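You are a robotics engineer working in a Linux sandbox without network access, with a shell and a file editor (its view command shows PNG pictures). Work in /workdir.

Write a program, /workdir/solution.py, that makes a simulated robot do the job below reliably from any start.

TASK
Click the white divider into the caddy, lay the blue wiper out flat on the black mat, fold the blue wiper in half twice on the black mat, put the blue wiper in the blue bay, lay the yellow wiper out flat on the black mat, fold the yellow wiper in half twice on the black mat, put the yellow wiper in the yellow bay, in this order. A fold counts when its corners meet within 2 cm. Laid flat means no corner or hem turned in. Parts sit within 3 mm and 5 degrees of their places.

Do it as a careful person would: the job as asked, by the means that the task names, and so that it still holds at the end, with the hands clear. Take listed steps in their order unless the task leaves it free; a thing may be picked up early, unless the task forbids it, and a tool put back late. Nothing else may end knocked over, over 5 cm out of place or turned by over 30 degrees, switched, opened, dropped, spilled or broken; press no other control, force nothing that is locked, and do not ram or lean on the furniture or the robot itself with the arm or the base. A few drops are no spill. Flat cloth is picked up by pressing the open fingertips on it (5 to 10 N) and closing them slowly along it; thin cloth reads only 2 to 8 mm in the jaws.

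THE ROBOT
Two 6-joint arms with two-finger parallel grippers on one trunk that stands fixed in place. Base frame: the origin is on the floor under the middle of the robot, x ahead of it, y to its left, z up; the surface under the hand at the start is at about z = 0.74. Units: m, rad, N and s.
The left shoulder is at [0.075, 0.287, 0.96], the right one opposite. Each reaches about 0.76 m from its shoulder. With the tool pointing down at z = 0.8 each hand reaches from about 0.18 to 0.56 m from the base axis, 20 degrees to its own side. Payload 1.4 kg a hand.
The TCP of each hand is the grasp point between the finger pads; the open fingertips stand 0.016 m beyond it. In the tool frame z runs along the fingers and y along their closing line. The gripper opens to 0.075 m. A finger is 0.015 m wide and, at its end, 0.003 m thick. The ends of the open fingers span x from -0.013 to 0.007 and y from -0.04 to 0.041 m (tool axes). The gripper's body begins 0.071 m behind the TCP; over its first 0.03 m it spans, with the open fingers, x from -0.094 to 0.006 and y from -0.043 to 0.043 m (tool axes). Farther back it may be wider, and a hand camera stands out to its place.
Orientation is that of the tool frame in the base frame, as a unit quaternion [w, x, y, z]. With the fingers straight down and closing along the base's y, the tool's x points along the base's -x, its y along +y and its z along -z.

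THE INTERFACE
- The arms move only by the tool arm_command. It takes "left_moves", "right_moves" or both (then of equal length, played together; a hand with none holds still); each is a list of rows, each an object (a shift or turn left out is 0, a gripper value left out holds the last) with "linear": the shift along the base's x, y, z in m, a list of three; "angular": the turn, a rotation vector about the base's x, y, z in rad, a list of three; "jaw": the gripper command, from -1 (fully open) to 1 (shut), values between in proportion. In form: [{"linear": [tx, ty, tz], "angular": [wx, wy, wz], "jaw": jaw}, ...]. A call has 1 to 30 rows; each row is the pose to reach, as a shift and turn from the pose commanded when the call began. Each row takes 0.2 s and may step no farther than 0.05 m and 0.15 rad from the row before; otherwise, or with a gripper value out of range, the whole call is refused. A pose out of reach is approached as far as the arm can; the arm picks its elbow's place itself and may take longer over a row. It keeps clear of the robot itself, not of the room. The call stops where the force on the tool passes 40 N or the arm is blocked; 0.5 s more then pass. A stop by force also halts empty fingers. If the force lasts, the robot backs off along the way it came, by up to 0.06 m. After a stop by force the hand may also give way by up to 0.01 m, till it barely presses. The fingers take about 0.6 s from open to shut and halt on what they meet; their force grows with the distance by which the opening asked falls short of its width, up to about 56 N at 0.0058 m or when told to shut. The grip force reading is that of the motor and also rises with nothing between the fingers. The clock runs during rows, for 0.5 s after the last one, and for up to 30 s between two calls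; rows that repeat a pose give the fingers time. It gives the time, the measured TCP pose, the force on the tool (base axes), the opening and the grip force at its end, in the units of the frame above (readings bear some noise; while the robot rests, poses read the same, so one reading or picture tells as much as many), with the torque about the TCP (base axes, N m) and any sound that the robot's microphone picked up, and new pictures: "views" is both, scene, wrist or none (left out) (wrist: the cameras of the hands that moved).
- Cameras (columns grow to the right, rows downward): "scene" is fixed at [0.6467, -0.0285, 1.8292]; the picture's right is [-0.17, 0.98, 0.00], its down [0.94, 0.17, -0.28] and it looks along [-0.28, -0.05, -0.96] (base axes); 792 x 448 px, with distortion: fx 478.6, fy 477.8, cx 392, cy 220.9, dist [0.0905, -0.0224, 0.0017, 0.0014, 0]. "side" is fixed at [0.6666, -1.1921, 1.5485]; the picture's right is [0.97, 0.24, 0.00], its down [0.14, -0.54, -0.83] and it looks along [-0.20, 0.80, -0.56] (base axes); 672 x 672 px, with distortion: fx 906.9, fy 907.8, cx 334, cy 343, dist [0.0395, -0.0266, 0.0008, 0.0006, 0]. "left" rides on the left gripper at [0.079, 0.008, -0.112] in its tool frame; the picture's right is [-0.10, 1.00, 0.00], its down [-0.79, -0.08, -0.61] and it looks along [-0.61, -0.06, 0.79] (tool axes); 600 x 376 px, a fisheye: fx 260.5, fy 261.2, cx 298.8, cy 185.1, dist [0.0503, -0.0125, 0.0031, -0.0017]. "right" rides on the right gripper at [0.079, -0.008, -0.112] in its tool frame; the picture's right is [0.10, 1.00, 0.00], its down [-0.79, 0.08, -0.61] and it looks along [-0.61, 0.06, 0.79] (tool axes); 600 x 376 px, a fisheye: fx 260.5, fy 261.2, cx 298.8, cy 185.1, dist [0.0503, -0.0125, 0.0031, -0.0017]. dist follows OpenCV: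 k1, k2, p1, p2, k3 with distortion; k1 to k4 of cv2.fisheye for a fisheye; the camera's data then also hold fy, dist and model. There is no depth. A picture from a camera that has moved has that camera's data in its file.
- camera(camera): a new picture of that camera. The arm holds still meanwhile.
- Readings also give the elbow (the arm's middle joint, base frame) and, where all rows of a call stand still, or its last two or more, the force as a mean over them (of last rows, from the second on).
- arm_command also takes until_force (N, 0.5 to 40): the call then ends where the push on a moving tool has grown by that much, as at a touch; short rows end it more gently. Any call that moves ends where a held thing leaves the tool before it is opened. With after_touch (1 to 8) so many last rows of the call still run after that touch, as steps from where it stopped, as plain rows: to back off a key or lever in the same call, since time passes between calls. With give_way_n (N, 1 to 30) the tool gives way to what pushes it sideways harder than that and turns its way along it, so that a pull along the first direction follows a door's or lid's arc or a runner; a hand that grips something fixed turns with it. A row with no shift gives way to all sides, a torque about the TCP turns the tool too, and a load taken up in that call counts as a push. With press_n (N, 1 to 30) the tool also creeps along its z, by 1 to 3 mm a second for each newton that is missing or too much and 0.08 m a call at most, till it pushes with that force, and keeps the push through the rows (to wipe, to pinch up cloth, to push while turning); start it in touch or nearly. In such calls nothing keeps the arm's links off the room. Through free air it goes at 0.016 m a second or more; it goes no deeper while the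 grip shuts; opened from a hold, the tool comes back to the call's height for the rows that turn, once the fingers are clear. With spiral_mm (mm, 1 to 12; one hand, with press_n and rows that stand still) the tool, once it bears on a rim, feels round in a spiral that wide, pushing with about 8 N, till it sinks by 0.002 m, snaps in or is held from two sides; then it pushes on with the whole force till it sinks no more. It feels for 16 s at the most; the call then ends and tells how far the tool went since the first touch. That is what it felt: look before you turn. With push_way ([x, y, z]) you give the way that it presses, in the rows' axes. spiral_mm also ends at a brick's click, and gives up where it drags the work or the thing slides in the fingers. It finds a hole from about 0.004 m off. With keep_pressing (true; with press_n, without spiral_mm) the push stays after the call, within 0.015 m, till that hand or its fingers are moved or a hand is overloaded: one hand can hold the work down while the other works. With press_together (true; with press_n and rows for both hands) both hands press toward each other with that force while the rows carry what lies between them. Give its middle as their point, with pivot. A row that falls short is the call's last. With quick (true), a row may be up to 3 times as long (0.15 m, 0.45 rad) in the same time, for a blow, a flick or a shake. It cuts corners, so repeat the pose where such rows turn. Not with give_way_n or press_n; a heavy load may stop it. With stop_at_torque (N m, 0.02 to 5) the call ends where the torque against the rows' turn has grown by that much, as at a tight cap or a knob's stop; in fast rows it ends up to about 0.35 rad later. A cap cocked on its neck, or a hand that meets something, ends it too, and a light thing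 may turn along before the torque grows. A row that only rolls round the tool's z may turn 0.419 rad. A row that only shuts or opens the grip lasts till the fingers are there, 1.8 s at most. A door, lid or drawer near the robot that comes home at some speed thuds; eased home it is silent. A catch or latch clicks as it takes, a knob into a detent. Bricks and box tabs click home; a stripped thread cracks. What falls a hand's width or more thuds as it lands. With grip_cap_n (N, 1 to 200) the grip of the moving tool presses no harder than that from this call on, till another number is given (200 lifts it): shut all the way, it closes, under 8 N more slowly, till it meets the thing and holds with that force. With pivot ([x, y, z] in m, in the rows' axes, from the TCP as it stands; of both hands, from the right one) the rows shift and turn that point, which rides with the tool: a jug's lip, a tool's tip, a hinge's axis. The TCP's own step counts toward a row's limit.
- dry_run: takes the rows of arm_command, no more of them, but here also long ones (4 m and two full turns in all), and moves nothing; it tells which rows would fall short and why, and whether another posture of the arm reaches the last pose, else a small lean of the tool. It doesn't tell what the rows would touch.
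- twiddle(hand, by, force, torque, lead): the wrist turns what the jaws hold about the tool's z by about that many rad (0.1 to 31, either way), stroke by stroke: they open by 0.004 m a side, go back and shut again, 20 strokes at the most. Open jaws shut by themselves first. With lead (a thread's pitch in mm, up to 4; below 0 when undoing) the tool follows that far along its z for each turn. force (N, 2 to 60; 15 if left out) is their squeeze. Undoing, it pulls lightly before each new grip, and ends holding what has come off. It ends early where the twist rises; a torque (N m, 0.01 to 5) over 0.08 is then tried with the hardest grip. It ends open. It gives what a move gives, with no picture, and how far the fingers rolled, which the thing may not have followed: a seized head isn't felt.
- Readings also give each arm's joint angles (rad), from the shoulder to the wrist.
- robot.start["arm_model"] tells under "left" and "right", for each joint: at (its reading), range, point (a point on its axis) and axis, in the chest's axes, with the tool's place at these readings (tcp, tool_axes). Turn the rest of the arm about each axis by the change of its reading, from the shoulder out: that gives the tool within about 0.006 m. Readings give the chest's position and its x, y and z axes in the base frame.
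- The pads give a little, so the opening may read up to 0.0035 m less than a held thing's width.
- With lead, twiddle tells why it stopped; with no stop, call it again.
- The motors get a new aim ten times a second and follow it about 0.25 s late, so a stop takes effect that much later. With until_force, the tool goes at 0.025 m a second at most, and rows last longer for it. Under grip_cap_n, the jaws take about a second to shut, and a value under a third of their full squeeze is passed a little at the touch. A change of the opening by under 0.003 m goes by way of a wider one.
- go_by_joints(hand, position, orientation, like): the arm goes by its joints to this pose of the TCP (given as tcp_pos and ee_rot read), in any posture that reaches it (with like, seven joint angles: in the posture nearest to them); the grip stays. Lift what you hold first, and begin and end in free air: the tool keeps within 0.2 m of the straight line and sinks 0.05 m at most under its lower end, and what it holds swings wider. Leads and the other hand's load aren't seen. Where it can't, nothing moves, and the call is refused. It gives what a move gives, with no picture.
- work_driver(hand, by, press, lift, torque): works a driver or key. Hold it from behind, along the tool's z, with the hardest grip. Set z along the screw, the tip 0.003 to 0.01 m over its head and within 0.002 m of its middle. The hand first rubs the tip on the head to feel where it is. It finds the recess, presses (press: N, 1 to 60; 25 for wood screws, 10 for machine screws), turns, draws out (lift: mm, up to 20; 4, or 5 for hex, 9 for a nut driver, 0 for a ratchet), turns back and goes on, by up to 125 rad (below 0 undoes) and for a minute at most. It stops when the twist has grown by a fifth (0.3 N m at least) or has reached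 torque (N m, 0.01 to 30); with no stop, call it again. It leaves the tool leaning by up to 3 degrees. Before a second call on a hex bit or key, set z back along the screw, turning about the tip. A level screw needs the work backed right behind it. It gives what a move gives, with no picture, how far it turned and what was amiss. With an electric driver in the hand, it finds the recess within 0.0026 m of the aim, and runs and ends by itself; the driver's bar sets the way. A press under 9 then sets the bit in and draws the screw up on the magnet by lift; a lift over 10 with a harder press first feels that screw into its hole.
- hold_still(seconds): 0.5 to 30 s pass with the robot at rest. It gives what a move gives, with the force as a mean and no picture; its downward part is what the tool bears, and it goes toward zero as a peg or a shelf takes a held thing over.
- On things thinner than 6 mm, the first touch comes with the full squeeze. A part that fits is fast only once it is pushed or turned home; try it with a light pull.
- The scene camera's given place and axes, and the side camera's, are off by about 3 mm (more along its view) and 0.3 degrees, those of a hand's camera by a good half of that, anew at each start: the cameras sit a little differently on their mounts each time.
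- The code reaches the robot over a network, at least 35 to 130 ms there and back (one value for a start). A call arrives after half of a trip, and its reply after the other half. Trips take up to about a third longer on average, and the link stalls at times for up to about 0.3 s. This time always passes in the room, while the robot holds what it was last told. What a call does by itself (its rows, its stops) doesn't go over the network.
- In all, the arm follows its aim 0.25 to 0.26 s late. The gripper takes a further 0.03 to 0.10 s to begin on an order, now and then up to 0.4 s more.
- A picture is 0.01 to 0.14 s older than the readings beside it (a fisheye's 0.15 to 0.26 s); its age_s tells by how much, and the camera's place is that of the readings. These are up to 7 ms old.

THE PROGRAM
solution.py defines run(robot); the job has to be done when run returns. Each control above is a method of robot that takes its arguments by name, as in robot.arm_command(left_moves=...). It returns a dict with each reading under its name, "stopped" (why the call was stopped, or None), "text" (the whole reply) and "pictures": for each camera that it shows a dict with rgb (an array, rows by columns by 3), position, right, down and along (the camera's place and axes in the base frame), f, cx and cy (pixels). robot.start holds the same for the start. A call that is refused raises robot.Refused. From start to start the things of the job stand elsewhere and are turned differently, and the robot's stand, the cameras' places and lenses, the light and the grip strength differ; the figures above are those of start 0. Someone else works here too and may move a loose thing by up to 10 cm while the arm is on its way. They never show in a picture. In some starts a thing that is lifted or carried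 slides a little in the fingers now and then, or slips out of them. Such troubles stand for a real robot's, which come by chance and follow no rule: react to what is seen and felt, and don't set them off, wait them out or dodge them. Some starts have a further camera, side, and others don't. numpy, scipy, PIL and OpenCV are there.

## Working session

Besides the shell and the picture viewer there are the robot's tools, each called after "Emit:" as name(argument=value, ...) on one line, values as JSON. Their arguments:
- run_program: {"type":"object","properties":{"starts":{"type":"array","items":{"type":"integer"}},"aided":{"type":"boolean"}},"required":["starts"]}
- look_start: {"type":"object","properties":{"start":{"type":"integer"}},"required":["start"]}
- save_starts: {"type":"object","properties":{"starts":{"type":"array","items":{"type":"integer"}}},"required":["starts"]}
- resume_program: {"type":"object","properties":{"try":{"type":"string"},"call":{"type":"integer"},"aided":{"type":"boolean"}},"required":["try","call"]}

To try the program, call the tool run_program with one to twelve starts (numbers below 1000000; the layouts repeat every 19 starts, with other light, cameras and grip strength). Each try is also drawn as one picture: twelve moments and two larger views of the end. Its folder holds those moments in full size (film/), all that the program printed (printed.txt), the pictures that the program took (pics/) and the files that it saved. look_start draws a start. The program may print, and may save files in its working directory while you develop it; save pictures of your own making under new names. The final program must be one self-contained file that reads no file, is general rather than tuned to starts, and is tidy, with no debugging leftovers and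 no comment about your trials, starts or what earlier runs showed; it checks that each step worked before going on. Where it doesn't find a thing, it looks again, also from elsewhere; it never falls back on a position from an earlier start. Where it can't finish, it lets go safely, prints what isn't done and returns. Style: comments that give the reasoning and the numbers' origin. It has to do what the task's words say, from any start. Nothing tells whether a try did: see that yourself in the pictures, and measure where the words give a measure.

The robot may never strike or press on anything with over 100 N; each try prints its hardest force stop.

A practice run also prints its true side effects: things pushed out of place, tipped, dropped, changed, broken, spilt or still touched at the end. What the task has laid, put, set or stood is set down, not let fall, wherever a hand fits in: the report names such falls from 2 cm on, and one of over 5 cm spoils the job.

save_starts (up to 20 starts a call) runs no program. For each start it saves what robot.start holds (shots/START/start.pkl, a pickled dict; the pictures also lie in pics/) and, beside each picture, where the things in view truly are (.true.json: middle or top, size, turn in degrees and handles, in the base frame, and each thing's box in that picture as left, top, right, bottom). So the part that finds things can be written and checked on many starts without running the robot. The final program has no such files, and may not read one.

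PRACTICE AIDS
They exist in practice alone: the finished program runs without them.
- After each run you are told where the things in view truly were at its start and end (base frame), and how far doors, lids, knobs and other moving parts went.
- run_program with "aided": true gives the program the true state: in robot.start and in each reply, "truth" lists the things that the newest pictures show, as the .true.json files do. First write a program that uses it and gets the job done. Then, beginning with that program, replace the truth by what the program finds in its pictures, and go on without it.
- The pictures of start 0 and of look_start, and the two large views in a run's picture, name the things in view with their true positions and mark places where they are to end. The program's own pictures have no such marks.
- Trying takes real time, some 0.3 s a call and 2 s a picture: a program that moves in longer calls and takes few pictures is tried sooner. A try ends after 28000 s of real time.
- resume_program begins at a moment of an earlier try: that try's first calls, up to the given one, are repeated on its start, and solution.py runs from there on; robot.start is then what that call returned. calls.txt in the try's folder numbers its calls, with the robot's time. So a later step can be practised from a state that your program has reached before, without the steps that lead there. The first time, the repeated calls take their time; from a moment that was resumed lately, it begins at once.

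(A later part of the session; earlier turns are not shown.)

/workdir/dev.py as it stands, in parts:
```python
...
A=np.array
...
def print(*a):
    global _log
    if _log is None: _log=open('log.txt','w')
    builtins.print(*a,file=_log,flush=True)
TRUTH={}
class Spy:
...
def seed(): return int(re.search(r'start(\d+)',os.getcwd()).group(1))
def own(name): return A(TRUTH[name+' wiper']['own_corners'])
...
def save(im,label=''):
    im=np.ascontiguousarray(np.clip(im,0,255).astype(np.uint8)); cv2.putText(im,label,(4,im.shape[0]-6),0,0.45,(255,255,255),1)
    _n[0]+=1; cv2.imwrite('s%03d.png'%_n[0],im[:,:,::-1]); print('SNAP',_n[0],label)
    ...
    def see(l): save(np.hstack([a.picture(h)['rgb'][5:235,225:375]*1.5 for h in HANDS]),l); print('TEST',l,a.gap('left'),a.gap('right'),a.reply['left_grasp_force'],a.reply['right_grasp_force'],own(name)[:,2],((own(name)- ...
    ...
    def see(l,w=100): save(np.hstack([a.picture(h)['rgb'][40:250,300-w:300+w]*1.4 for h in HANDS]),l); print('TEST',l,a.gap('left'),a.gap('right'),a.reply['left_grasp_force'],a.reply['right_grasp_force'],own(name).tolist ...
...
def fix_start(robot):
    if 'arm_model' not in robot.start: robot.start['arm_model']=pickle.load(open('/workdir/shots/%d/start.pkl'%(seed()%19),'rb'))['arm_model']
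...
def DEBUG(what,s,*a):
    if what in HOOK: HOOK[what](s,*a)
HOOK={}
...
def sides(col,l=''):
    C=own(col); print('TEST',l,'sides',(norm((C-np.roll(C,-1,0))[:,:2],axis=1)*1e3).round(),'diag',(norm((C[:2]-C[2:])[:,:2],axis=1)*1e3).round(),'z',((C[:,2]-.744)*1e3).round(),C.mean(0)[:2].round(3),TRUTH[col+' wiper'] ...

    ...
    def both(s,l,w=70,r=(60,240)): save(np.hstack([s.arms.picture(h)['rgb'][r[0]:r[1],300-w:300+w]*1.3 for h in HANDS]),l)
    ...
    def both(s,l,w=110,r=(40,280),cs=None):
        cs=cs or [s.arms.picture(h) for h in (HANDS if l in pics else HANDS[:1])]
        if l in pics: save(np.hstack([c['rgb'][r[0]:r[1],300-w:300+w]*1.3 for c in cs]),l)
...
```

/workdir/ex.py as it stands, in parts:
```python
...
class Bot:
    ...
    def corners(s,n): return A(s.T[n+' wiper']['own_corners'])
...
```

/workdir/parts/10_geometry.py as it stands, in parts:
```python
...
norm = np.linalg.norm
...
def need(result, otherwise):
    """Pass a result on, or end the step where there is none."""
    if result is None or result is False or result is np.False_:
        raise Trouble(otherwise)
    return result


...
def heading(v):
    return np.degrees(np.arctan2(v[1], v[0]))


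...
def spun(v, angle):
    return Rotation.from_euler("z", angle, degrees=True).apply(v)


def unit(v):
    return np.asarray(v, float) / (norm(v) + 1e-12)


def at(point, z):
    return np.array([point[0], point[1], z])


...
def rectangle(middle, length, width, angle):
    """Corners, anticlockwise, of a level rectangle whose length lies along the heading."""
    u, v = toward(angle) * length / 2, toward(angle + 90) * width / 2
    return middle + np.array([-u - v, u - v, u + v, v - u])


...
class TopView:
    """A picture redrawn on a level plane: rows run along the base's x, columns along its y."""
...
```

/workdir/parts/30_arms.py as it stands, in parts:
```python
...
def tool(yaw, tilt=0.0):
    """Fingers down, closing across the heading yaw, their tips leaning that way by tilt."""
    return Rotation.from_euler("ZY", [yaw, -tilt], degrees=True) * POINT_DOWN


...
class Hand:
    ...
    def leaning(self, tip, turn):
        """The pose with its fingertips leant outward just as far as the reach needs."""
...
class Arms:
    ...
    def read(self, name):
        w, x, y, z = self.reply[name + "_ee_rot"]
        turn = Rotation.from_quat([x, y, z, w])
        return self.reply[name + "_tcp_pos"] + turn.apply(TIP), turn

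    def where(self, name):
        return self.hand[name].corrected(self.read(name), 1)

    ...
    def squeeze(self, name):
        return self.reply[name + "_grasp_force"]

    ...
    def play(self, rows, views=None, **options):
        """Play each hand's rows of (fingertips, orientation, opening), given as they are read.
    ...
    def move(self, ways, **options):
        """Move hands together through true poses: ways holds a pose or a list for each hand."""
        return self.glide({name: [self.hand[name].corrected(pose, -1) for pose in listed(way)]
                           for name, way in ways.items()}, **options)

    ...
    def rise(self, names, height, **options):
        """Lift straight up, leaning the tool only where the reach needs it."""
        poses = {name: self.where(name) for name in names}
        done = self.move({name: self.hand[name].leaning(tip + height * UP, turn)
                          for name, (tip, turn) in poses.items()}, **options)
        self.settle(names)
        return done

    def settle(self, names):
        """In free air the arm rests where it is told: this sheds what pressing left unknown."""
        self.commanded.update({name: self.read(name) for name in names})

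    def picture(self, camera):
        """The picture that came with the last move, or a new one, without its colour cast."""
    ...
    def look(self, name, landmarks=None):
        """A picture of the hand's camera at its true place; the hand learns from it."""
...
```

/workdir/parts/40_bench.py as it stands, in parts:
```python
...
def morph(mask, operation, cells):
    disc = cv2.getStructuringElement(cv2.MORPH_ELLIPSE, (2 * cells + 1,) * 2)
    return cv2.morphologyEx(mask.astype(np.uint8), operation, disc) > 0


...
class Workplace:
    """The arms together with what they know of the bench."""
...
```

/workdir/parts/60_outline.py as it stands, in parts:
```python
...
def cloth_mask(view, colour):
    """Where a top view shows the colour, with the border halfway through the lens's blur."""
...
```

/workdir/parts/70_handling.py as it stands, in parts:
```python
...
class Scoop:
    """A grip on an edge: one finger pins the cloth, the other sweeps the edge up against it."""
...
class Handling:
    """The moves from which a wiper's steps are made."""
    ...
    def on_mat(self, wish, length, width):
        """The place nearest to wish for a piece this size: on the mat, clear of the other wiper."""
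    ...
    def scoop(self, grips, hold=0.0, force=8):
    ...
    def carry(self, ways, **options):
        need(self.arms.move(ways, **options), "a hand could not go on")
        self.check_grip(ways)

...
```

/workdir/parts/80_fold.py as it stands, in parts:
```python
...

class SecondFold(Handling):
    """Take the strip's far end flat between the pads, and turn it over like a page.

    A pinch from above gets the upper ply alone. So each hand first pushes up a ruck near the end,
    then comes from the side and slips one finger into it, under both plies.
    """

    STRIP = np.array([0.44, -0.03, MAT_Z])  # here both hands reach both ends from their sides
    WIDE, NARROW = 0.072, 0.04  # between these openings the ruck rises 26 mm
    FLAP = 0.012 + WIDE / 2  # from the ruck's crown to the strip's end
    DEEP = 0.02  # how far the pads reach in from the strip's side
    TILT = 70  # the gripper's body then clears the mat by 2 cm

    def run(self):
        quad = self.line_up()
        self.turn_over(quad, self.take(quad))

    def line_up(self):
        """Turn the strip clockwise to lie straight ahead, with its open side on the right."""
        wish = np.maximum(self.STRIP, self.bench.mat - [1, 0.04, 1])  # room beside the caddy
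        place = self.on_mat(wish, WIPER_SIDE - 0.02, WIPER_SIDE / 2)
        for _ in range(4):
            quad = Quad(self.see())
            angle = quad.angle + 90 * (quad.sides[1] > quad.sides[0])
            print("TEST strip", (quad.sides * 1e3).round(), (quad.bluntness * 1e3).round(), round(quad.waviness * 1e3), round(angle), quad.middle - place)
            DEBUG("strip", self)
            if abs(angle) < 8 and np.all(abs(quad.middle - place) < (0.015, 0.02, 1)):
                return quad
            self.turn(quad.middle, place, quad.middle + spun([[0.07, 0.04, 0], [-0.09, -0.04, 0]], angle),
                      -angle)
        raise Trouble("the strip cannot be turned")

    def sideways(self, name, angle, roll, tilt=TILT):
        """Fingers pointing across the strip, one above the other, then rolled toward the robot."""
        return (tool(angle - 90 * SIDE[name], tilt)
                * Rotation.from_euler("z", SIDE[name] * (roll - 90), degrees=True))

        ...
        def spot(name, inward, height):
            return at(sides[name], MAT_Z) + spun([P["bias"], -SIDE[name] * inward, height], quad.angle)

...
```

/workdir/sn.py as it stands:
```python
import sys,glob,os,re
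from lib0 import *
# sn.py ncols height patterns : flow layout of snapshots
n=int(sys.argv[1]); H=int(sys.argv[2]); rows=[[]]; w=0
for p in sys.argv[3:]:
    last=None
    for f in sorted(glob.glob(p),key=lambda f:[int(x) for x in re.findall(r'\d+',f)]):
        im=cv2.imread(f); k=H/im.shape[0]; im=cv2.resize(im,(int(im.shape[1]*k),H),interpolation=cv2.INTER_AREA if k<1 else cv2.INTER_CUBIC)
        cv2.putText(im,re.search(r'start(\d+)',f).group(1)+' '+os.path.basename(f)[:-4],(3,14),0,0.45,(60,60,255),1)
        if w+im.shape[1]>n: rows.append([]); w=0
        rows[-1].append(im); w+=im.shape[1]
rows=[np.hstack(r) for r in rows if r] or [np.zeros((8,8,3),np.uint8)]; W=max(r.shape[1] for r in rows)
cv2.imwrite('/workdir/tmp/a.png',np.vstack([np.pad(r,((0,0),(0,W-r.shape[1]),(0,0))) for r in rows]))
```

Emit:
resume_program(try="091_start63", call=59, aided=true)

```text
start 63: the program ran to its end; ended at 236 s after 24 calls; force stops 0; side effects: none; picture: runs/106_start63/film.png
truly, at the start (base frame, m): white divider middle [0.374, -0.18, 0.771], turned 0.0 degrees; blue wiper middle [0.258, 0.406, 0.758], its own corners [[0.194, 0.498, 0.741], [0.236, 0.398, 0.741], [0.264, 0.302, 0.741], [0.332, 0.482, 0.743]], 32% lying open; black mat top [0.42, 0.06, 0.743], turned -90.0 degrees; blue bay top [0.306, -0.31, 0.744], turned -90.0 degrees; yellow wiper middle [0.522, 0.423, 0.757], its own corners [[0.493, 0.494, 0.741], [0.582, 0.436, 0.741], [0.597, 0.344, 0.741], [0.404, 0.427, 0.741]], 34% lying open; yellow bay top [0.494, -0.31, 0.744], turned -90.0 degrees; wiper caddy middle [0.4, -0.31, 0.758], turned -90.0 degrees
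truly, at the end (base frame, m): white divider middle [0.373, -0.202, 0.771], turned 0.0 degrees; blue wiper middle [0.258, 0.406, 0.758], its own corners [[0.194, 0.498, 0.741], [0.236, 0.398, 0.741], [0.264, 0.302, 0.741], [0.333, 0.481, 0.743]], 32% lying open; black mat top [0.42, 0.06, 0.743], turned -90.0 degrees; blue bay top [0.306, -0.31, 0.744], turned -90.0 degrees; yellow wiper middle [0.394, 0.012, 0.749], its own corners [[0.471, -0.054, 0.752], [0.458, -0.045, 0.745], [0.48, -0.023, 0.748], [0.465, -0.054, 0.749]], 27% lying open; yellow bay top [0.494, -0.31, 0.744], turned -90.0 degrees; wiper caddy middle [0.4, -0.31, 0.758], turned -90.0 degrees
```

```bash
/workdir/lg 104 106 260 '>>|Trouble|Error|TEST (floor|in|held|hung|end)|line '
```

```text
18:40:01
== 104_start2 109 311.4 s
floor [np.float64(0.0374), np.float64(0.0377)]
in [np.float64(0.0399), np.float64(0.0389)]
held [(1.6, 55), (1.8, 55)] pairs [ 6.  2. -1.] [ 3.  0. -6.] top 0.783
hung [[-17, 4, -131], [-13, -13, -144], [-29, -25, -141], [13, -22, -97]]
end spread 26 [[0, 0, 0], [6, 1, -2], [-6, -8, -2], [-18, -9, 4]] top 0.772
== 105_start42 77 221.0 s
floor [np.float64(0.0383), np.float64(0.0373)]
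>> stopped in row 5 (right hand): the force on the tool changed by as much as was asked; the commanded pose now lies on the row's line, as far along as the tool got
in [np.float64(0.0407), np.float64(0.0385)]
held [(1.8, 58), (1.8, 58)] pairs [14. -2. -2.] [6. 0. 2.] top 0.783
hung [[51, 62, -167], [-54, 42, -168], [-5, -23, -133], [62, -23, -91]]
end spread 141 [[0, 0, 0], [-78, -40, 0], [-75, -119, 12], [-68, -106, 4]] top 0.782
== 106_start63 83 236.2 s
floor [np.float64(0.0369), np.float64(0.0395)]
in [np.float64(0.0371), np.float64(0.0402)]
held [(2.2, 56), (2.4, 57)] pairs [ 6. -1.  3.] [3. 1. 2.] top 0.784
hung [[56, -27, -85], [-25, -8, -140], [-8, 11, -154], [52, -23, -85]]
end spread 34 [[0, 0, 0], [-13, 9, -7], [9, 31, -4], [-6, 0, -3]] top 0.766
```

View /workdir/tmp/a.png

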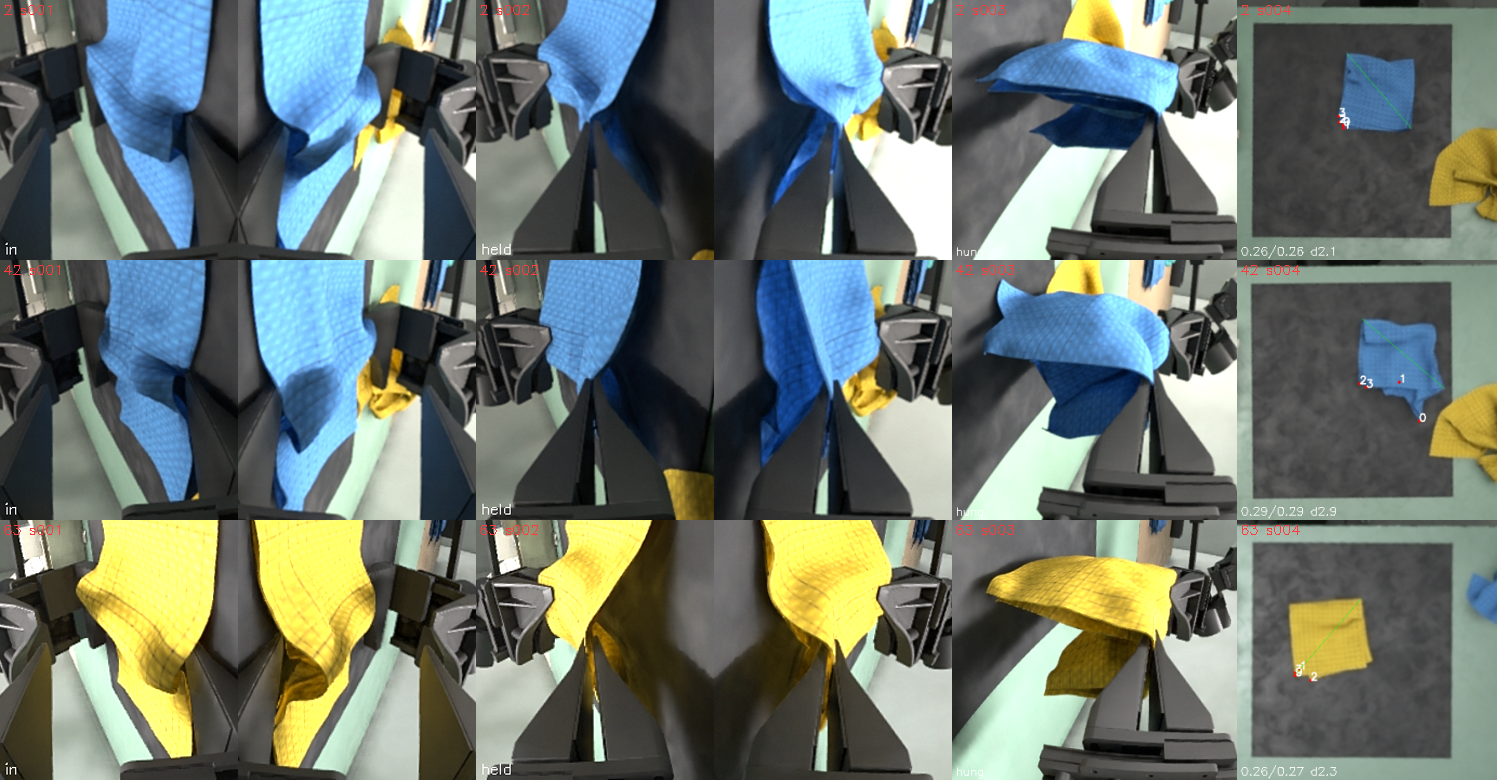

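```bash
cd /workdir; for f in $(grep -l "TEST xe " runs/*/log.txt); do echo "== $f"; grep -E "TEST" $f | sed 's/^TEST //' | cut -c1-190 | tail -7; done | tail -48; grep -n "def spread\|def pairs" -A3 dev.py
```

```text
down 0.0021 0.0035 22.1 8.9 [[0.376, -0.08, 0.746], [0.403, -0.082, 0.762], [0.404, -0.083, 0.763], [0.395, -0.094, 0.744]]
open 0.0449 0.0455 0.1 0.2 [[0.375, -0.08, 0.745], [0.364, -0.083, 0.744], [0.365, -0.079, 0.751], [0.395, -0.094, 0.746]]
off 0.0449 0.0455 0.1 0.1 [[0.375, -0.08, 0.745], [0.364, -0.083, 0.744], [0.365, -0.079, 0.751], [0.395, -0.094, 0.746]]
free spread 34 [[0, 0, 0], [-11, -3, -1], [-10, 1, 6], [20, -14, 1]] top 0.763
== runs/041_start2/log.txt
hang 0.0026 0.0035 16.8 9.6 [[0.35, -0.14, 0.805], [0.343, -0.118, 1.028], [0.333, -0.128, 1.029], [0.355, -0.158, 0.826]]
half 0.0026 0.0035 17.4 9.7 [[0.423, -0.123, 0.746], [0.499, -0.116, 0.872], [0.49, -0.126, 0.874], [0.465, -0.159, 0.747]]
xe 0.46101121413869095 0.002380450664855049
down 0.0026 0.0035 16.8 10.2 [[0.423, -0.122, 0.746], [0.448, -0.118, 0.759], [0.441, -0.128, 0.764], [0.465, -0.159, 0.747]]
open 0.045 0.0448 0.1 0.1 [[0.42, -0.115, 0.745], [0.438, -0.13, 0.744], [0.433, -0.14, 0.763], [0.463, -0.155, 0.747]]
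off 0.045 0.0448 0.1 0.2 [[0.42, -0.115, 0.745], [0.438, -0.13, 0.744], [0.433, -0.14, 0.763], [0.463, -0.155, 0.747]]
free spread 59 [[0, 0, 0], [18, -15, -1], [13, -25, 18], [43, -40, 2]] top 0.769
== runs/043_start2/log.txt
moved [-0.0045  0.001   0.    ]
half 0.0026 0.0022 11.0 2.0 [[0.565, -0.116, 0.744], [0.3, -0.07, 0.744], [0.381, -0.139, 0.839], [0.558, -0.121, 0.745]]
xe 0.537826008403544 0.01823949475199223
== runs/046_start2/log.txt
moved [-0.01    0.0065  0.    ]
half 0.0019 0.003 55.2 7.6 [[0.576, -0.128, 0.744], [0.364, -0.141, 0.858], [0.364, -0.126, 0.864], [0.557, -0.139, 0.744]]
xe 0.5318602274383519 -0.0027222862141981097
down 0.0019 0.0031 54.4 8.2 [[0.576, -0.128, 0.744], [0.523, -0.141, 0.756], [0.523, -0.127, 0.762], [0.558, -0.139, 0.746]]
open 0.0298 0.0299 0.1 0.1 [[0.576, -0.128, 0.744], [0.536, -0.139, 0.772], [0.555, -0.128, 0.774], [0.558, -0.139, 0.745]]
off 0.0298 0.0299 0.0 0.0 [[0.577, -0.128, 0.744], [0.548, -0.147, 0.758], [0.584, -0.13, 0.752], [0.558, -0.139, 0.745]]
free spread 40 [[0, 0, 0], [-29, -19, 14], [7, -2, 8], [-19, -11, 1]] top 0.787
== runs/048_start2/log.txt
left pairs [ 4.  2. -2.] [ -1. -11.  -9.] top 0.77
half 0.0017 0.0033 13.7 11.0 [[0.531, -0.144, 0.744], [0.372, -0.143, 0.863], [0.372, -0.132, 0.873], [0.526, -0.146, 0.746]]
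xe 0.4936808978361288 -0.005506563331126816
down 0.0016 0.0033 13.7 11.5 [[0.531, -0.144, 0.744], [0.49, -0.15, 0.758], [0.49, -0.139, 0.769], [0.526, -0.146, 0.746]]
open 0.0444 0.0452 0.0 0.0 [[0.531, -0.144, 0.744], [0.503, -0.147, 0.758], [0.512, -0.142, 0.762], [0.527, -0.146, 0.747]]
off 0.0444 0.0452 0.0 0.1 [[0.531, -0.144, 0.744], [0.505, -0.147, 0.753], [0.52, -0.144, 0.763], [0.526, -0.146, 0.747]]
free spread 26 [[0, 0, 0], [-26, -3, 9], [-11, 0, 19], [-5, -2, 3]] top 0.769
== runs/049_start2/log.txt
right pairs [ 5.  3. -2.] [ 1. -9. -8.] top 0.764
 right gap 4.6 f 0 [1 2] [[-2.0, -13.0, 3.0], [-3.0, -4.0, 11.0]]
left pairs [ 5.  3. -2.] [ 1. -9. -8.] top 0.764
half 0.003 0.0047 18.8 1.3 [[0.507, -0.128, 0.744], [0.359, -0.143, 0.871], [0.357, -0.133, 0.878], [0.502, -0.13, 0.746]]
xe 0.48244316515540064 0.011581671798725686
down 0.003 0.0047 18.8 1.3 [[0.507, -0.124, 0.744], [0.48, -0.132, 0.76], [0.478, -0.122, 0.768], [0.502, -0.126, 0.747]]
free spread 16 [[0, 0, 0], [-5, -10, 5], [10, -5, 6], [-4, -2, 2]] top 0.767
== runs/050_start2/log.txt
right pairs [ 5.  3. -2.] [ -1.   2. -12.] top 0.763
 right gap 4.0 f 3 [1 2] [[-3.0, -12.0, 2.0], [-2.0, -14.0, 14.0]]
left pairs [ 4.  3. -2.] [ -1.   2. -12.] top 0.763
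half 0.0016 0.0039 34.3 2.1 [[0.505, -0.151, 0.744], [0.356, -0.141, 0.874], [0.357, -0.144, 0.886], [0.5, -0.153, 0.746]]
xe 0.48339037159327947 -0.011301827152113286
down 0.0016 0.0046 34.5 4.6 [[0.505, -0.151, 0.744], [0.481, -0.152, 0.759], [0.481, -0.154, 0.771], [0.5, -0.153, 0.746]]
free spread 23 [[0, 0, 0], [-15, -3, 8], [8, -6, 11], [-4, -2, 2]] top 0.775
129:def spread(name,l=''):
130-    C=own(name); print('TEST',l,'spread %.0f'%(max(norm((p-q)[:2]) for p in C for q in C)*1e3),((C-C[0])*1e3).round().astype(int).tolist(),'top',TRUTH[name+' wiper']['top_z'])
131-def d_fold2(a,name,back=0.07,gap=0.07,F=8,hold=0.008,way=-1,zend=0.006,h='right',tilt=0,roll=0,drag=0.02):
132-    C=own(name); C=C[np.argsort(C[:,1])]; r,l=C[:2].mean(0),C[2:].mean(0); v=unit(at(l-r,0)); u=np.cross(v,UP); C=own(name)
--
145:def pairs(name,l=''):
146-    C=own(name); j=1+np.argmin(norm(C[1:]-C[0],axis=1)); k=[i for i in(1,2,3) if i!=j]; print('TEST',l,'pairs',((C[0]-C[j])*1e3).round(),((C[k[0]]-C[k[1]])*1e3).round(),'top',TRUTH[name+' wiper']['top_z'])
147-def d_turn(a,name,to,ang,F=3):
148-    c,v,u=d_strip(name); v=v*np.sign(v[1]); R=lambda k:Rotation.from_euler('z',ang*k,degrees=True)
```

```bash
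cd /workdir; python3 sn.py 1950 230 'runs/047_*/s[0-9]*.png' 'runs/048_*/s[0-9]*.png' 'runs/049_*/s[0-9]*.png'
```

```text
(no output)
```

View /workdir/tmp/a.png

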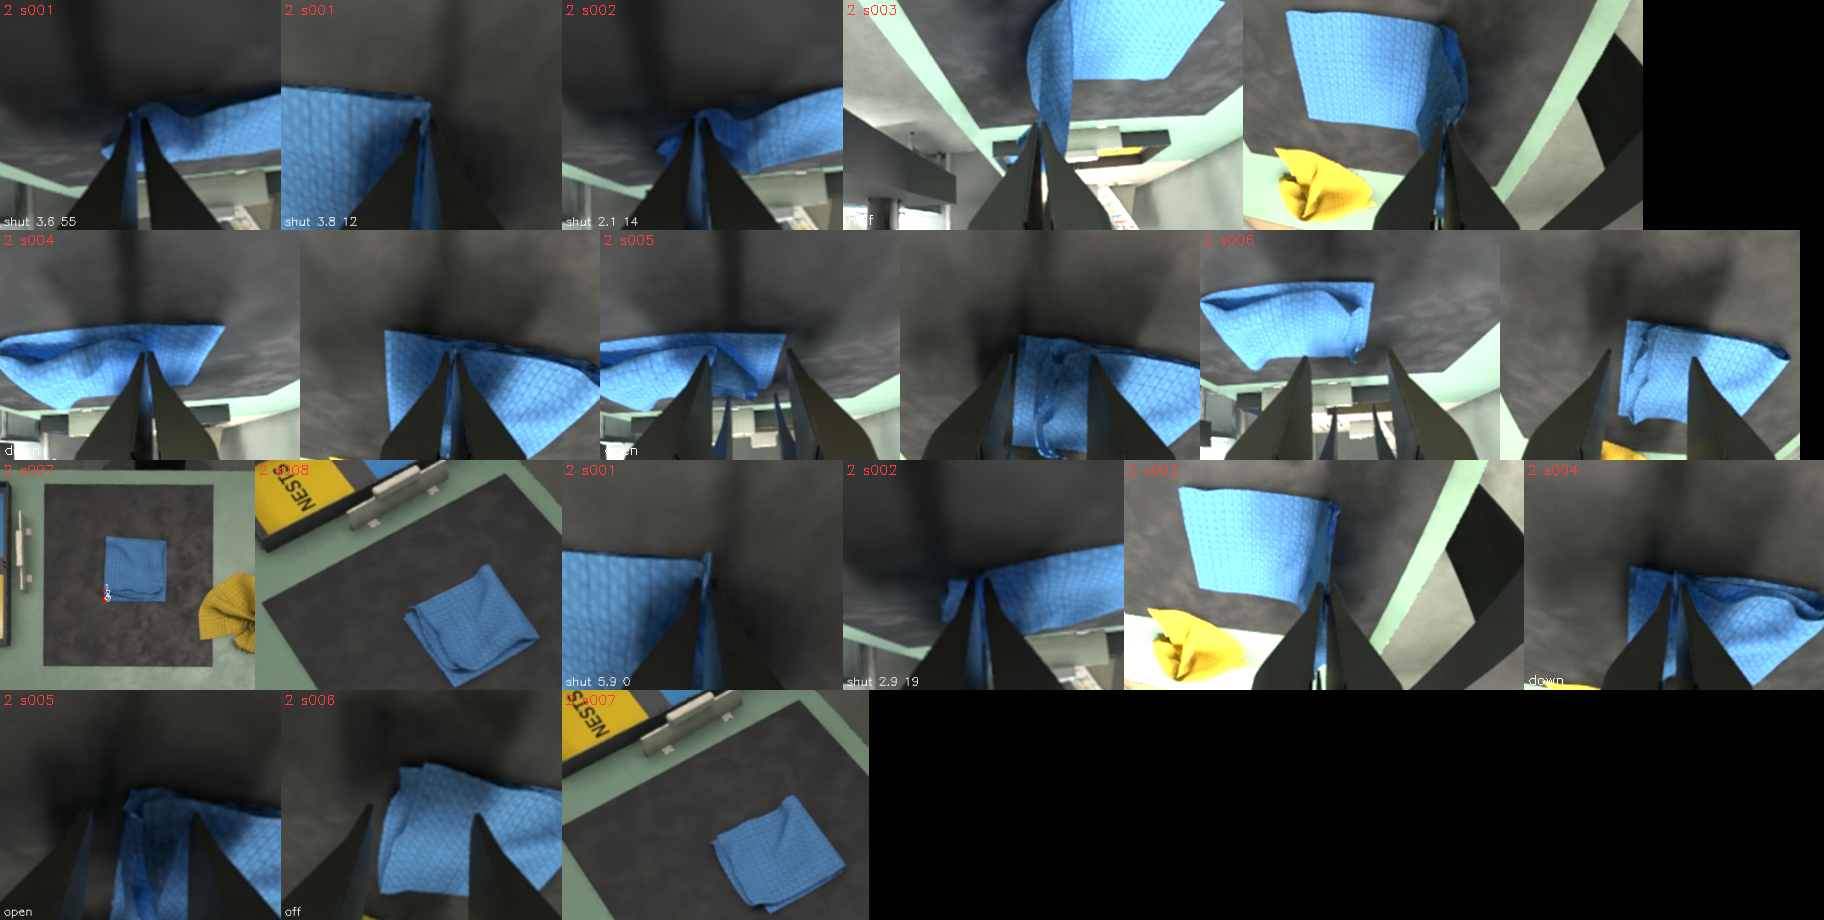

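```bash
cd /workdir; cp parts/80_fold.py tmp/80_fold_mflat.py; sed -n 1,132p parts/10_geometry.py | grep -n "def \|class " ; sed -n '/^class TopView/,$p' parts/10_geometry.py; sed -n '/^class SecondFold/,$p' tmp/80_fold_zlay.py | sed -n '/def free/,/^$/p'
```

```text
18:class Trouble(Exception):
22:def need(result, otherwise):
29:def listed(item):
33:def wrap(angle, period=360):
37:def heading(v):
41:def toward(angle):
45:def spun(v, angle):
49:def unit(v):
53:def at(point, z):
57:def mix(a, b, share):
61:def rectangle(middle, length, width, angle):
67:def depth_inside(polygon, points):
75:def project(cam, points):
95:def sample(image, pixels):
100:def displaced(cam, error, pivot):
107:class TopView:
110:    def __init__(self, cam, low, high, z, pitch):
119:    def grid(low, high, z, pitch):
124:    def place(self, cells):
129:    def cell(self, points):
class TopView:
    """A picture redrawn on a level plane: rows run along the base's x, columns along its y."""

    def __init__(self, cam, low, high, z, pitch):
        self.low, self.z, self.pitch = np.asarray(low[:2], float), z, pitch
        self.points = self.grid(low, high, z, pitch)
        pixels = project(cam, self.points)
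        self.rgb = sample(cam["rgb"].astype(np.float32), pixels)
        self.seen = sample(cam["clear"].astype(np.float32), pixels) > 0.99
        self.seen &= (self.points - cam["position"]) @ cam["along"] > 0

    @staticmethod
    def grid(low, high, z, pitch):
        x, y = np.meshgrid(np.arange(low[0], high[0], pitch), np.arange(low[1], high[1], pitch),
                           indexing="ij")
        return np.stack([x, y, np.full_like(x, z)], -1)

    def place(self, cells):
        """Base-frame points of OpenCV (column, row) cells."""
        xy = self.low + np.reshape(cells, (-1, 2))[:, ::-1] * self.pitch
        return np.column_stack([xy, np.full(len(xy), self.z)])

    def cell(self, points):
        return ((np.asarray(points)[..., :2] - self.low) / self.pitch)[..., ::-1]


    def free_corner(self, name, guess):
        """The corner of the lying end on a hand's side, as that hand's camera shows it."""
        cam = self.arms.look(name)
        view = TopView(cam, guess - (0.07, 0.05, 0), guess + 0.05, MAT_Z + PLY, 0.001)
        # Whatever is in the air lies beyond the fingertips, and so shows beyond them.
        mask = cloth_mask(view, self.colour) & (view.points[..., 0] < cam["hand"][0][0] - 0.02)
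        points = view.points[morph(mask, cv2.MORPH_OPEN, 2)]
        need(len(points) > 100, "the lying end is not in view")
        end = points[points[:, 0] < points[:, 0].min() + 0.025]
        side = (end[:, 1] * SIDE[name]).max() * SIDE[name]
        corner = np.array([end[abs(end[:, 1] - side) < 0.025, 0].min(), side, MAT_Z])
        print("TEST free", name, corner, ((corner - guess) * 1e3).round())
        DEBUG("free", self, cam, name)
        return corner
```

```bash
cd /workdir; python3 - <<'E'
p='/workdir/parts/80_fold.py'; s=open(p).read()
a=s.index('class SecondFold'); b=s.index('    def line_up(self)'); c=s.index('    def sideways(self')
s=s[:a]+'''class SecondFold(Handling):
    """Scoop up the strip's near end and lay it on the far end, where the hands see that lie.

    A pinch would get the upper ply alone; a finger that sweeps along the mat pushes both.
    """

    STRIP = np.array([0.44, -0.03, MAT_Z])  # here both hands reach both ends from their sides
    BITE = 0.034  # the inner ply of the loop needs 6 mm more than a single one
    # The grippers' bodies stick out toward each other: their tilts must add up to 48 degrees.
    # The one on the open side stands nearly upright, so that its whole tip sweeps the mat.
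    TILT = {"left": 40, "right": 8}
    INSET = {"left": MARGIN, "right": MARGIN + 0.003}

    def run(self):
        quad = self.line_up()
        self.scoop({name: Scoop(self.spot(name, corner, quad.angle, self.BITE, PLY), quad.angle + 180,
                                quad.angle - 90 * SIDE[name], self.TILT[name], self.BITE + 0.004)
                    for name, corner in zip(HANDS, quad.corners[[3, 0]])}, force=P["F"])
        DEBUG("held", self)
        self.turn_over(quad)

'''+s[b:c]+'''    def spot(self, name, corner, angle, ahead, height):
        return at(corner, MAT_Z) + spun([ahead, -SIDE[name] * self.INSET[name], height], angle)

    def path(self, corners, *stations):
        angle = heading(corners[0] - corners[1]) - 90
        return {name: [self.hand[name].leaning(self.spot(name, corner, angle, *station),
                                               tool(angle - 90 * SIDE[name], self.TILT[name]))
                       for station in stations] for name, corner in zip(HANDS, corners)}

    def lying_corner(self, name, guess):
        """The far corner on a hand's side, as that hand's camera shows it."""
        cam = self.arms.look(name)
        view = TopView(cam, guess - 0.06, guess + 0.06, MAT_Z + PLY, 0.001)
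        points = view.points[morph(cloth_mask(view, self.colour), cv2.MORPH_OPEN, 1)]
        need(len(points) > 100, "the far end is not in view")
        corner = points[np.argmax(points @ [1, SIDE[name], 0])]
        print("TEST free", name, ((corner - guess) * 1e3).round())
        DEBUG("free", self, cam, name)
        return corner

    def turn_over(self, quad):
        arms, half = self.arms, WIPER_SIDE / 2
        # Lifting the near end also draws the far one in, to where the hands reach it upright.
        ends = rectangle(self.on_mat(at((0.42, quad.middle[1]), MAT_Z), half, half),
                         half, quad.sides[3], 0)[[2, 1]]
        arms.rise(HANDS, 0.02, speed=0.06)
        self.carry(self.path(ends, (-half - 0.05, 0.13), (-half, half - self.BITE + 0.015)),
                   speed=0.07, views="wrist")
        arms.settle(HANDS)
        ends = [self.lying_corner(name, end) for name, end in zip(HANDS, ends)]
        ends[0] = ends[1] + unit(ends[0] - ends[1]) * quad.sides[3]
        DEBUG("half", self)
        ahead = P["over"] - self.BITE
        self.carry(self.path(ends, (ahead - 0.055, 0.09), (ahead - 0.01, 0.04), (ahead, 0.018)),
                   speed=0.06, rest=2)
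        DEBUG("down", self)
        arms.play({name: [(tip + [gap / 2, 0, 0], turn, gap) for gap in (0.015, 0.03, 0.045, 0.045)]
                   for name, (tip, turn) in arms.commanded.items()})
        DEBUG("open", self)
        arms.move(self.path(ends, (ahead + 0.025, P["sweep"]), (0.035, P["sweep"])), speed=0.04)
        arms.rise(HANDS, HOVER)


P = dict(F=14, over=0.008, sweep=0.015)
'''
open(p,'w').write(s)
E
sed -n 57,66p parts/10_geometry.py
cat >> dev.py <<'E'

def over_hooks(col,pics=('held','down','open')):
    def pic(s,l):
        c=s.arms.picture('right')
        if l in pics: save(cv2.resize(c['rgb'][80:250,215:385]*1.4,None,fx=1.5,fy=1.5),l)
    def rel(s,l): print('TEST',l,[(round(s.arms.gap(h)*1e3,1),round(s.arms.squeeze(h))) for h in HANDS],((own(col)+s.bench.mat-TRUTH['black mat']['top']-s.arms.where('right')[0])[O[0]]*1e3).round().astype(int).tolist())
    O=[np.arange(4)]
    def strip(s):
        C=own(col); far=np.argsort(-C[:,0]); lo=far[:2][np.argmin(C[far[:2],2])]; up=far[:2].sum()-lo
        nb=lambda i,j:[k for k in((i+1)%4,(i-1)%4) if k!=j][0]
        O[0]=A([lo,up,nb(up,lo),nb(lo,up)]); D=C[O[0]]; print('TEST upper-lower far',((D[1]-D[0])*1e3).round(),'near',((D[2]-D[3])*1e3).round())
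    def stack(l):
        C=own(col)[O[0]]; print('TEST',l,'spread %.0f'%(max(norm(p-q) for p in C for q in C)*1e3),((C-C[0])*1e3).round().astype(int).tolist()[1:],'top',TRUTH[col+' wiper']['top_z'])
    HOOK.update(strip=strip,held=lambda s:(pic(s,'held'),rel(s,'held')),down=lambda s:(pic(s,'down'),rel(s,'down')),open=lambda s:(pic(s,'open'),stack('open')),free=lambda s,c,h:h=='right' and 'free' in pics and save(c['rgb'][20:280,80:400]*1.3,'free'))
    return stack
E
cat > solution.py <<'E'
import sys; sys.path.insert(0,'/workdir')
from dev import *
import dev
@guard
def run(robot):
    fix_start(robot); w=Workplace(robot); col='blue' if seed()<57 else 'yellow'; stack=over_hooks(col,('held','free','down','open'))
    Handling.see=dev._see
    f=SecondFold(w,col); f.run(); save(w.arms.picture('right')['rgb'][40:260,200:480]*1.4); dev.see(f); stack('end')
E
```

```text
def mix(a, b, share):
    return a + (b - a) * share


def rectangle(middle, length, width, angle):
    """Corners, anticlockwise, of a level rectangle whose length lies along the heading."""
    u, v = toward(angle) * length / 2, toward(angle + 90) * width / 2
    return middle + np.array([-u - v, u - v, u + v, v - u])
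```

Emit:
resume_program(try="089_start2", call=85, aided=true)

```text
start 2: the program ran to its end; ended at 301 s after 21 calls; force stops 0; side effects: none; picture: runs/107_start2/film.png
truly, at the start (base frame, m): white divider middle [0.424, -0.333, 0.771], turned 2.0 degrees; blue wiper middle [0.321, 0.248, 0.762], its own corners [[0.276, 0.338, 0.741], [0.282, 0.236, 0.741], [0.331, 0.142, 0.741], [0.39, 0.315, 0.743]], 30% lying open; black mat top [0.47, -0.09, 0.743], turned -90.0 degrees; blue bay top [0.356, -0.46, 0.744], turned -90.0 degrees; yellow wiper middle [0.576, 0.195, 0.758], its own corners [[0.566, 0.26, 0.741], [0.625, 0.181, 0.741], [0.621, 0.081, 0.744], [0.458, 0.233, 0.741]], 33% lying open; yellow bay top [0.544, -0.46, 0.744], turned -90.0 degrees; wiper caddy middle [0.45, -0.46, 0.758], turned -90.0 degrees
truly, at the end (base frame, m): white divider middle [0.424, -0.333, 0.771], turned 2.0 degrees; blue wiper middle [0.439, -0.036, 0.749], its own corners [[0.494, -0.108, 0.744], [0.483, -0.104, 0.759], [0.52, -0.108, 0.744], [0.488, -0.111, 0.746]], 28% lying open; black mat top [0.47, -0.09, 0.743], turned -90.0 degrees; blue bay top [0.356, -0.46, 0.744], turned -90.0 degrees; yellow wiper middle [0.576, 0.195, 0.758], its own corners [[0.566, 0.26, 0.741], [0.625, 0.181, 0.741], [0.621, 0.081, 0.744], [0.458, 0.233, 0.741]], 33% lying open; yellow bay top [0.544, -0.46, 0.744], turned -90.0 degrees; wiper caddy middle [0.45, -0.46, 0.758], turned -90.0 degrees; folded blue t-shirt middle [0.452, 0.801, 0.769], turned -89.0 degrees
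```

Emit:
resume_program(try="090_start42", call=52, aided=true)

```text
start 42: the program ran to its end; ended at 205 s after 20 calls; force stops 0; side effects: none; picture: runs/108_start42/film.png
truly, at the start (base frame, m): white divider middle [0.428, -0.382, 0.771], turned -3.0 degrees; blue wiper middle [0.319, 0.212, 0.76], its own corners [[0.259, 0.302, 0.741], [0.279, 0.21, 0.741], [0.308, 0.121, 0.741], [0.396, 0.278, 0.743]], 29% lying open; black mat top [0.47, -0.14, 0.743], turned -90.0 degrees; blue bay top [0.356, -0.51, 0.744], turned -90.0 degrees; yellow wiper middle [0.588, 0.162, 0.758], its own corners [[0.612, 0.222, 0.743], [0.636, 0.136, 0.741], [0.6, 0.046, 0.745], [0.488, 0.24, 0.741]], 32% lying open; yellow bay top [0.544, -0.51, 0.744], turned -90.0 degrees; wiper caddy middle [0.45, -0.51, 0.758], turned -90.0 degrees
truly, at the end (base frame, m): white divider middle [0.428, -0.382, 0.771], turned -3.0 degrees; blue wiper middle [0.436, -0.048, 0.748], its own corners [[0.501, -0.122, 0.744], [0.405, -0.003, 0.761], [0.507, -0.115, 0.762], [0.491, -0.121, 0.745]], 26% lying open; black mat top [0.47, -0.14, 0.743], turned -90.0 degrees; blue bay top [0.356, -0.51, 0.744], turned -90.0 degrees; yellow wiper middle [0.588, 0.162, 0.758], its own corners [[0.612, 0.222, 0.743], [0.636, 0.136, 0.741], [0.6, 0.046, 0.745], [0.488, 0.24, 0.741]], 32% lying open; yellow bay top [0.544, -0.51, 0.744], turned -90.0 degrees; wiper caddy middle [0.45, -0.51, 0.758], turned -90.0 degrees; folded blue t-shirt middle [0.452, 0.751, 0.769], turned -89.0 degrees; folded blue t-shirt middle [0.46, 0.742, 0.749], turned -91.0 degrees
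```

Emit:
resume_program(try="091_start63", call=59, aided=true)

```text
start 63: the program ran to its end; ended at 216 s after 19 calls; force stops 0; side effects: none; picture: runs/109_start63/film.png
truly, at the start (base frame, m): white divider middle [0.374, -0.18, 0.771], turned 0.0 degrees; blue wiper middle [0.258, 0.406, 0.758], its own corners [[0.194, 0.498, 0.741], [0.236, 0.398, 0.741], [0.264, 0.302, 0.741], [0.332, 0.482, 0.743]], 32% lying open; black mat top [0.42, 0.06, 0.743], turned -90.0 degrees; blue bay top [0.306, -0.31, 0.744], turned -90.0 degrees; yellow wiper middle [0.522, 0.423, 0.757], its own corners [[0.493, 0.494, 0.741], [0.582, 0.436, 0.741], [0.597, 0.344, 0.741], [0.404, 0.427, 0.741]], 34% lying open; yellow bay top [0.494, -0.31, 0.744], turned -90.0 degrees; wiper caddy middle [0.4, -0.31, 0.758], turned -90.0 degrees
truly, at the end (base frame, m): white divider middle [0.374, -0.18, 0.771], turned 0.0 degrees; blue wiper middle [0.258, 0.406, 0.758], its own corners [[0.194, 0.498, 0.741], [0.236, 0.398, 0.741], [0.264, 0.302, 0.741], [0.333, 0.481, 0.743]], 32% lying open; black mat top [0.42, 0.06, 0.743], turned -90.0 degrees; blue bay top [0.306, -0.31, 0.744], turned -90.0 degrees; yellow wiper middle [0.453, -0.008, 0.747], its own corners [[0.49, -0.089, 0.745], [0.509, -0.094, 0.746], [0.495, -0.089, 0.764], [0.492, -0.083, 0.744]], 28% lying open; yellow bay top [0.494, -0.31, 0.744], turned -90.0 degrees; wiper caddy middle [0.4, -0.31, 0.758], turned -90.0 degrees
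```

```bash
/workdir/lg 107 109 260
```

```text
18:51:05
== 107_start2 106 300.6 s
strip [289. 144. 277. 143.] [12. 17. 15. 14.] 4 -1 [0.0132 0.0013 0.0025]
upper-lower far [-6. -3.  1.] near [-4. -1.  5.]
held [(3.3, 18), (3.8, 17)] [[257, -24, -2], [251, -27, -1], [-6, -21, 22], [-4, -12, -2]]
free left [ 19. -19.   2.]
free right [ 1. -6.  2.]
down [(3.3, 18), (3.6, 15)] [[23, -28, -18], [17, -31, -15], [-8, -25, 18], [-5, -15, -6]]
open spread 39 [[-7, -3, 3], [12, 5, 35], [-21, 9, 14]] top 0.779
end spread 40 [[-6, -3, 2], [26, 0, 0], [-11, 4, 15]] top 0.77
== 108_start42 72 205.1 s
strip [297. 143. 286. 142.] [19. 13. 15. 15.] 7 -1 [ 0.0046 -0.0086  0.0025]
upper-lower far [-11.   1.   2.] near [-5. -1. -1.]
held [(3.1, 19), (2.6, 24)] [[264, -21, 1], [252, -20, 3], [0, -13, 2], [0, -2, 1]]
free left [ 20. -15.   2.]
free right [11. -4.  2.]
down [(3.0, 19), (2.4, 23)] [[27, -20, -16], [17, -18, -14], [1, -12, 3], [-79, 97, 5]]
open spread 159 [[-10, 1, 1], [0, 7, 19], [-106, 117, 21]] top 0.775
end spread 154 [[-10, 1, 1], [6, 7, 18], [-96, 119, 17]] top 0.774
== 109_start63 78 216.3 s
strip [286. 142. 283. 140.] [18. 15. 17. 15.] 2 -2 [ 0.0056 -0.0117  0.0025]
upper-lower far [ 2. -4.  3.] near [5. 0. 2.]
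held [(3.2, 56), (5.9, 26)] [[253, -24, 2], [255, -27, 5], [1, -4, 25], [-2, -15, 2]]
free left [ 11. -33.   2.]
free right [  0. -22.   2.]
down [(3.1, 56), (3.9, 56)] [[25, -15, -17], [24, -22, -14], [1, -8, 25], [0, -19, 1]]
open spread 30 [[-1, -7, 1], [18, -8, 4], [-6, -5, 21]] top 0.765
end spread 23 [[-2, -6, 1], [17, -11, 2], [3, -6, 20]] top 0.764
```

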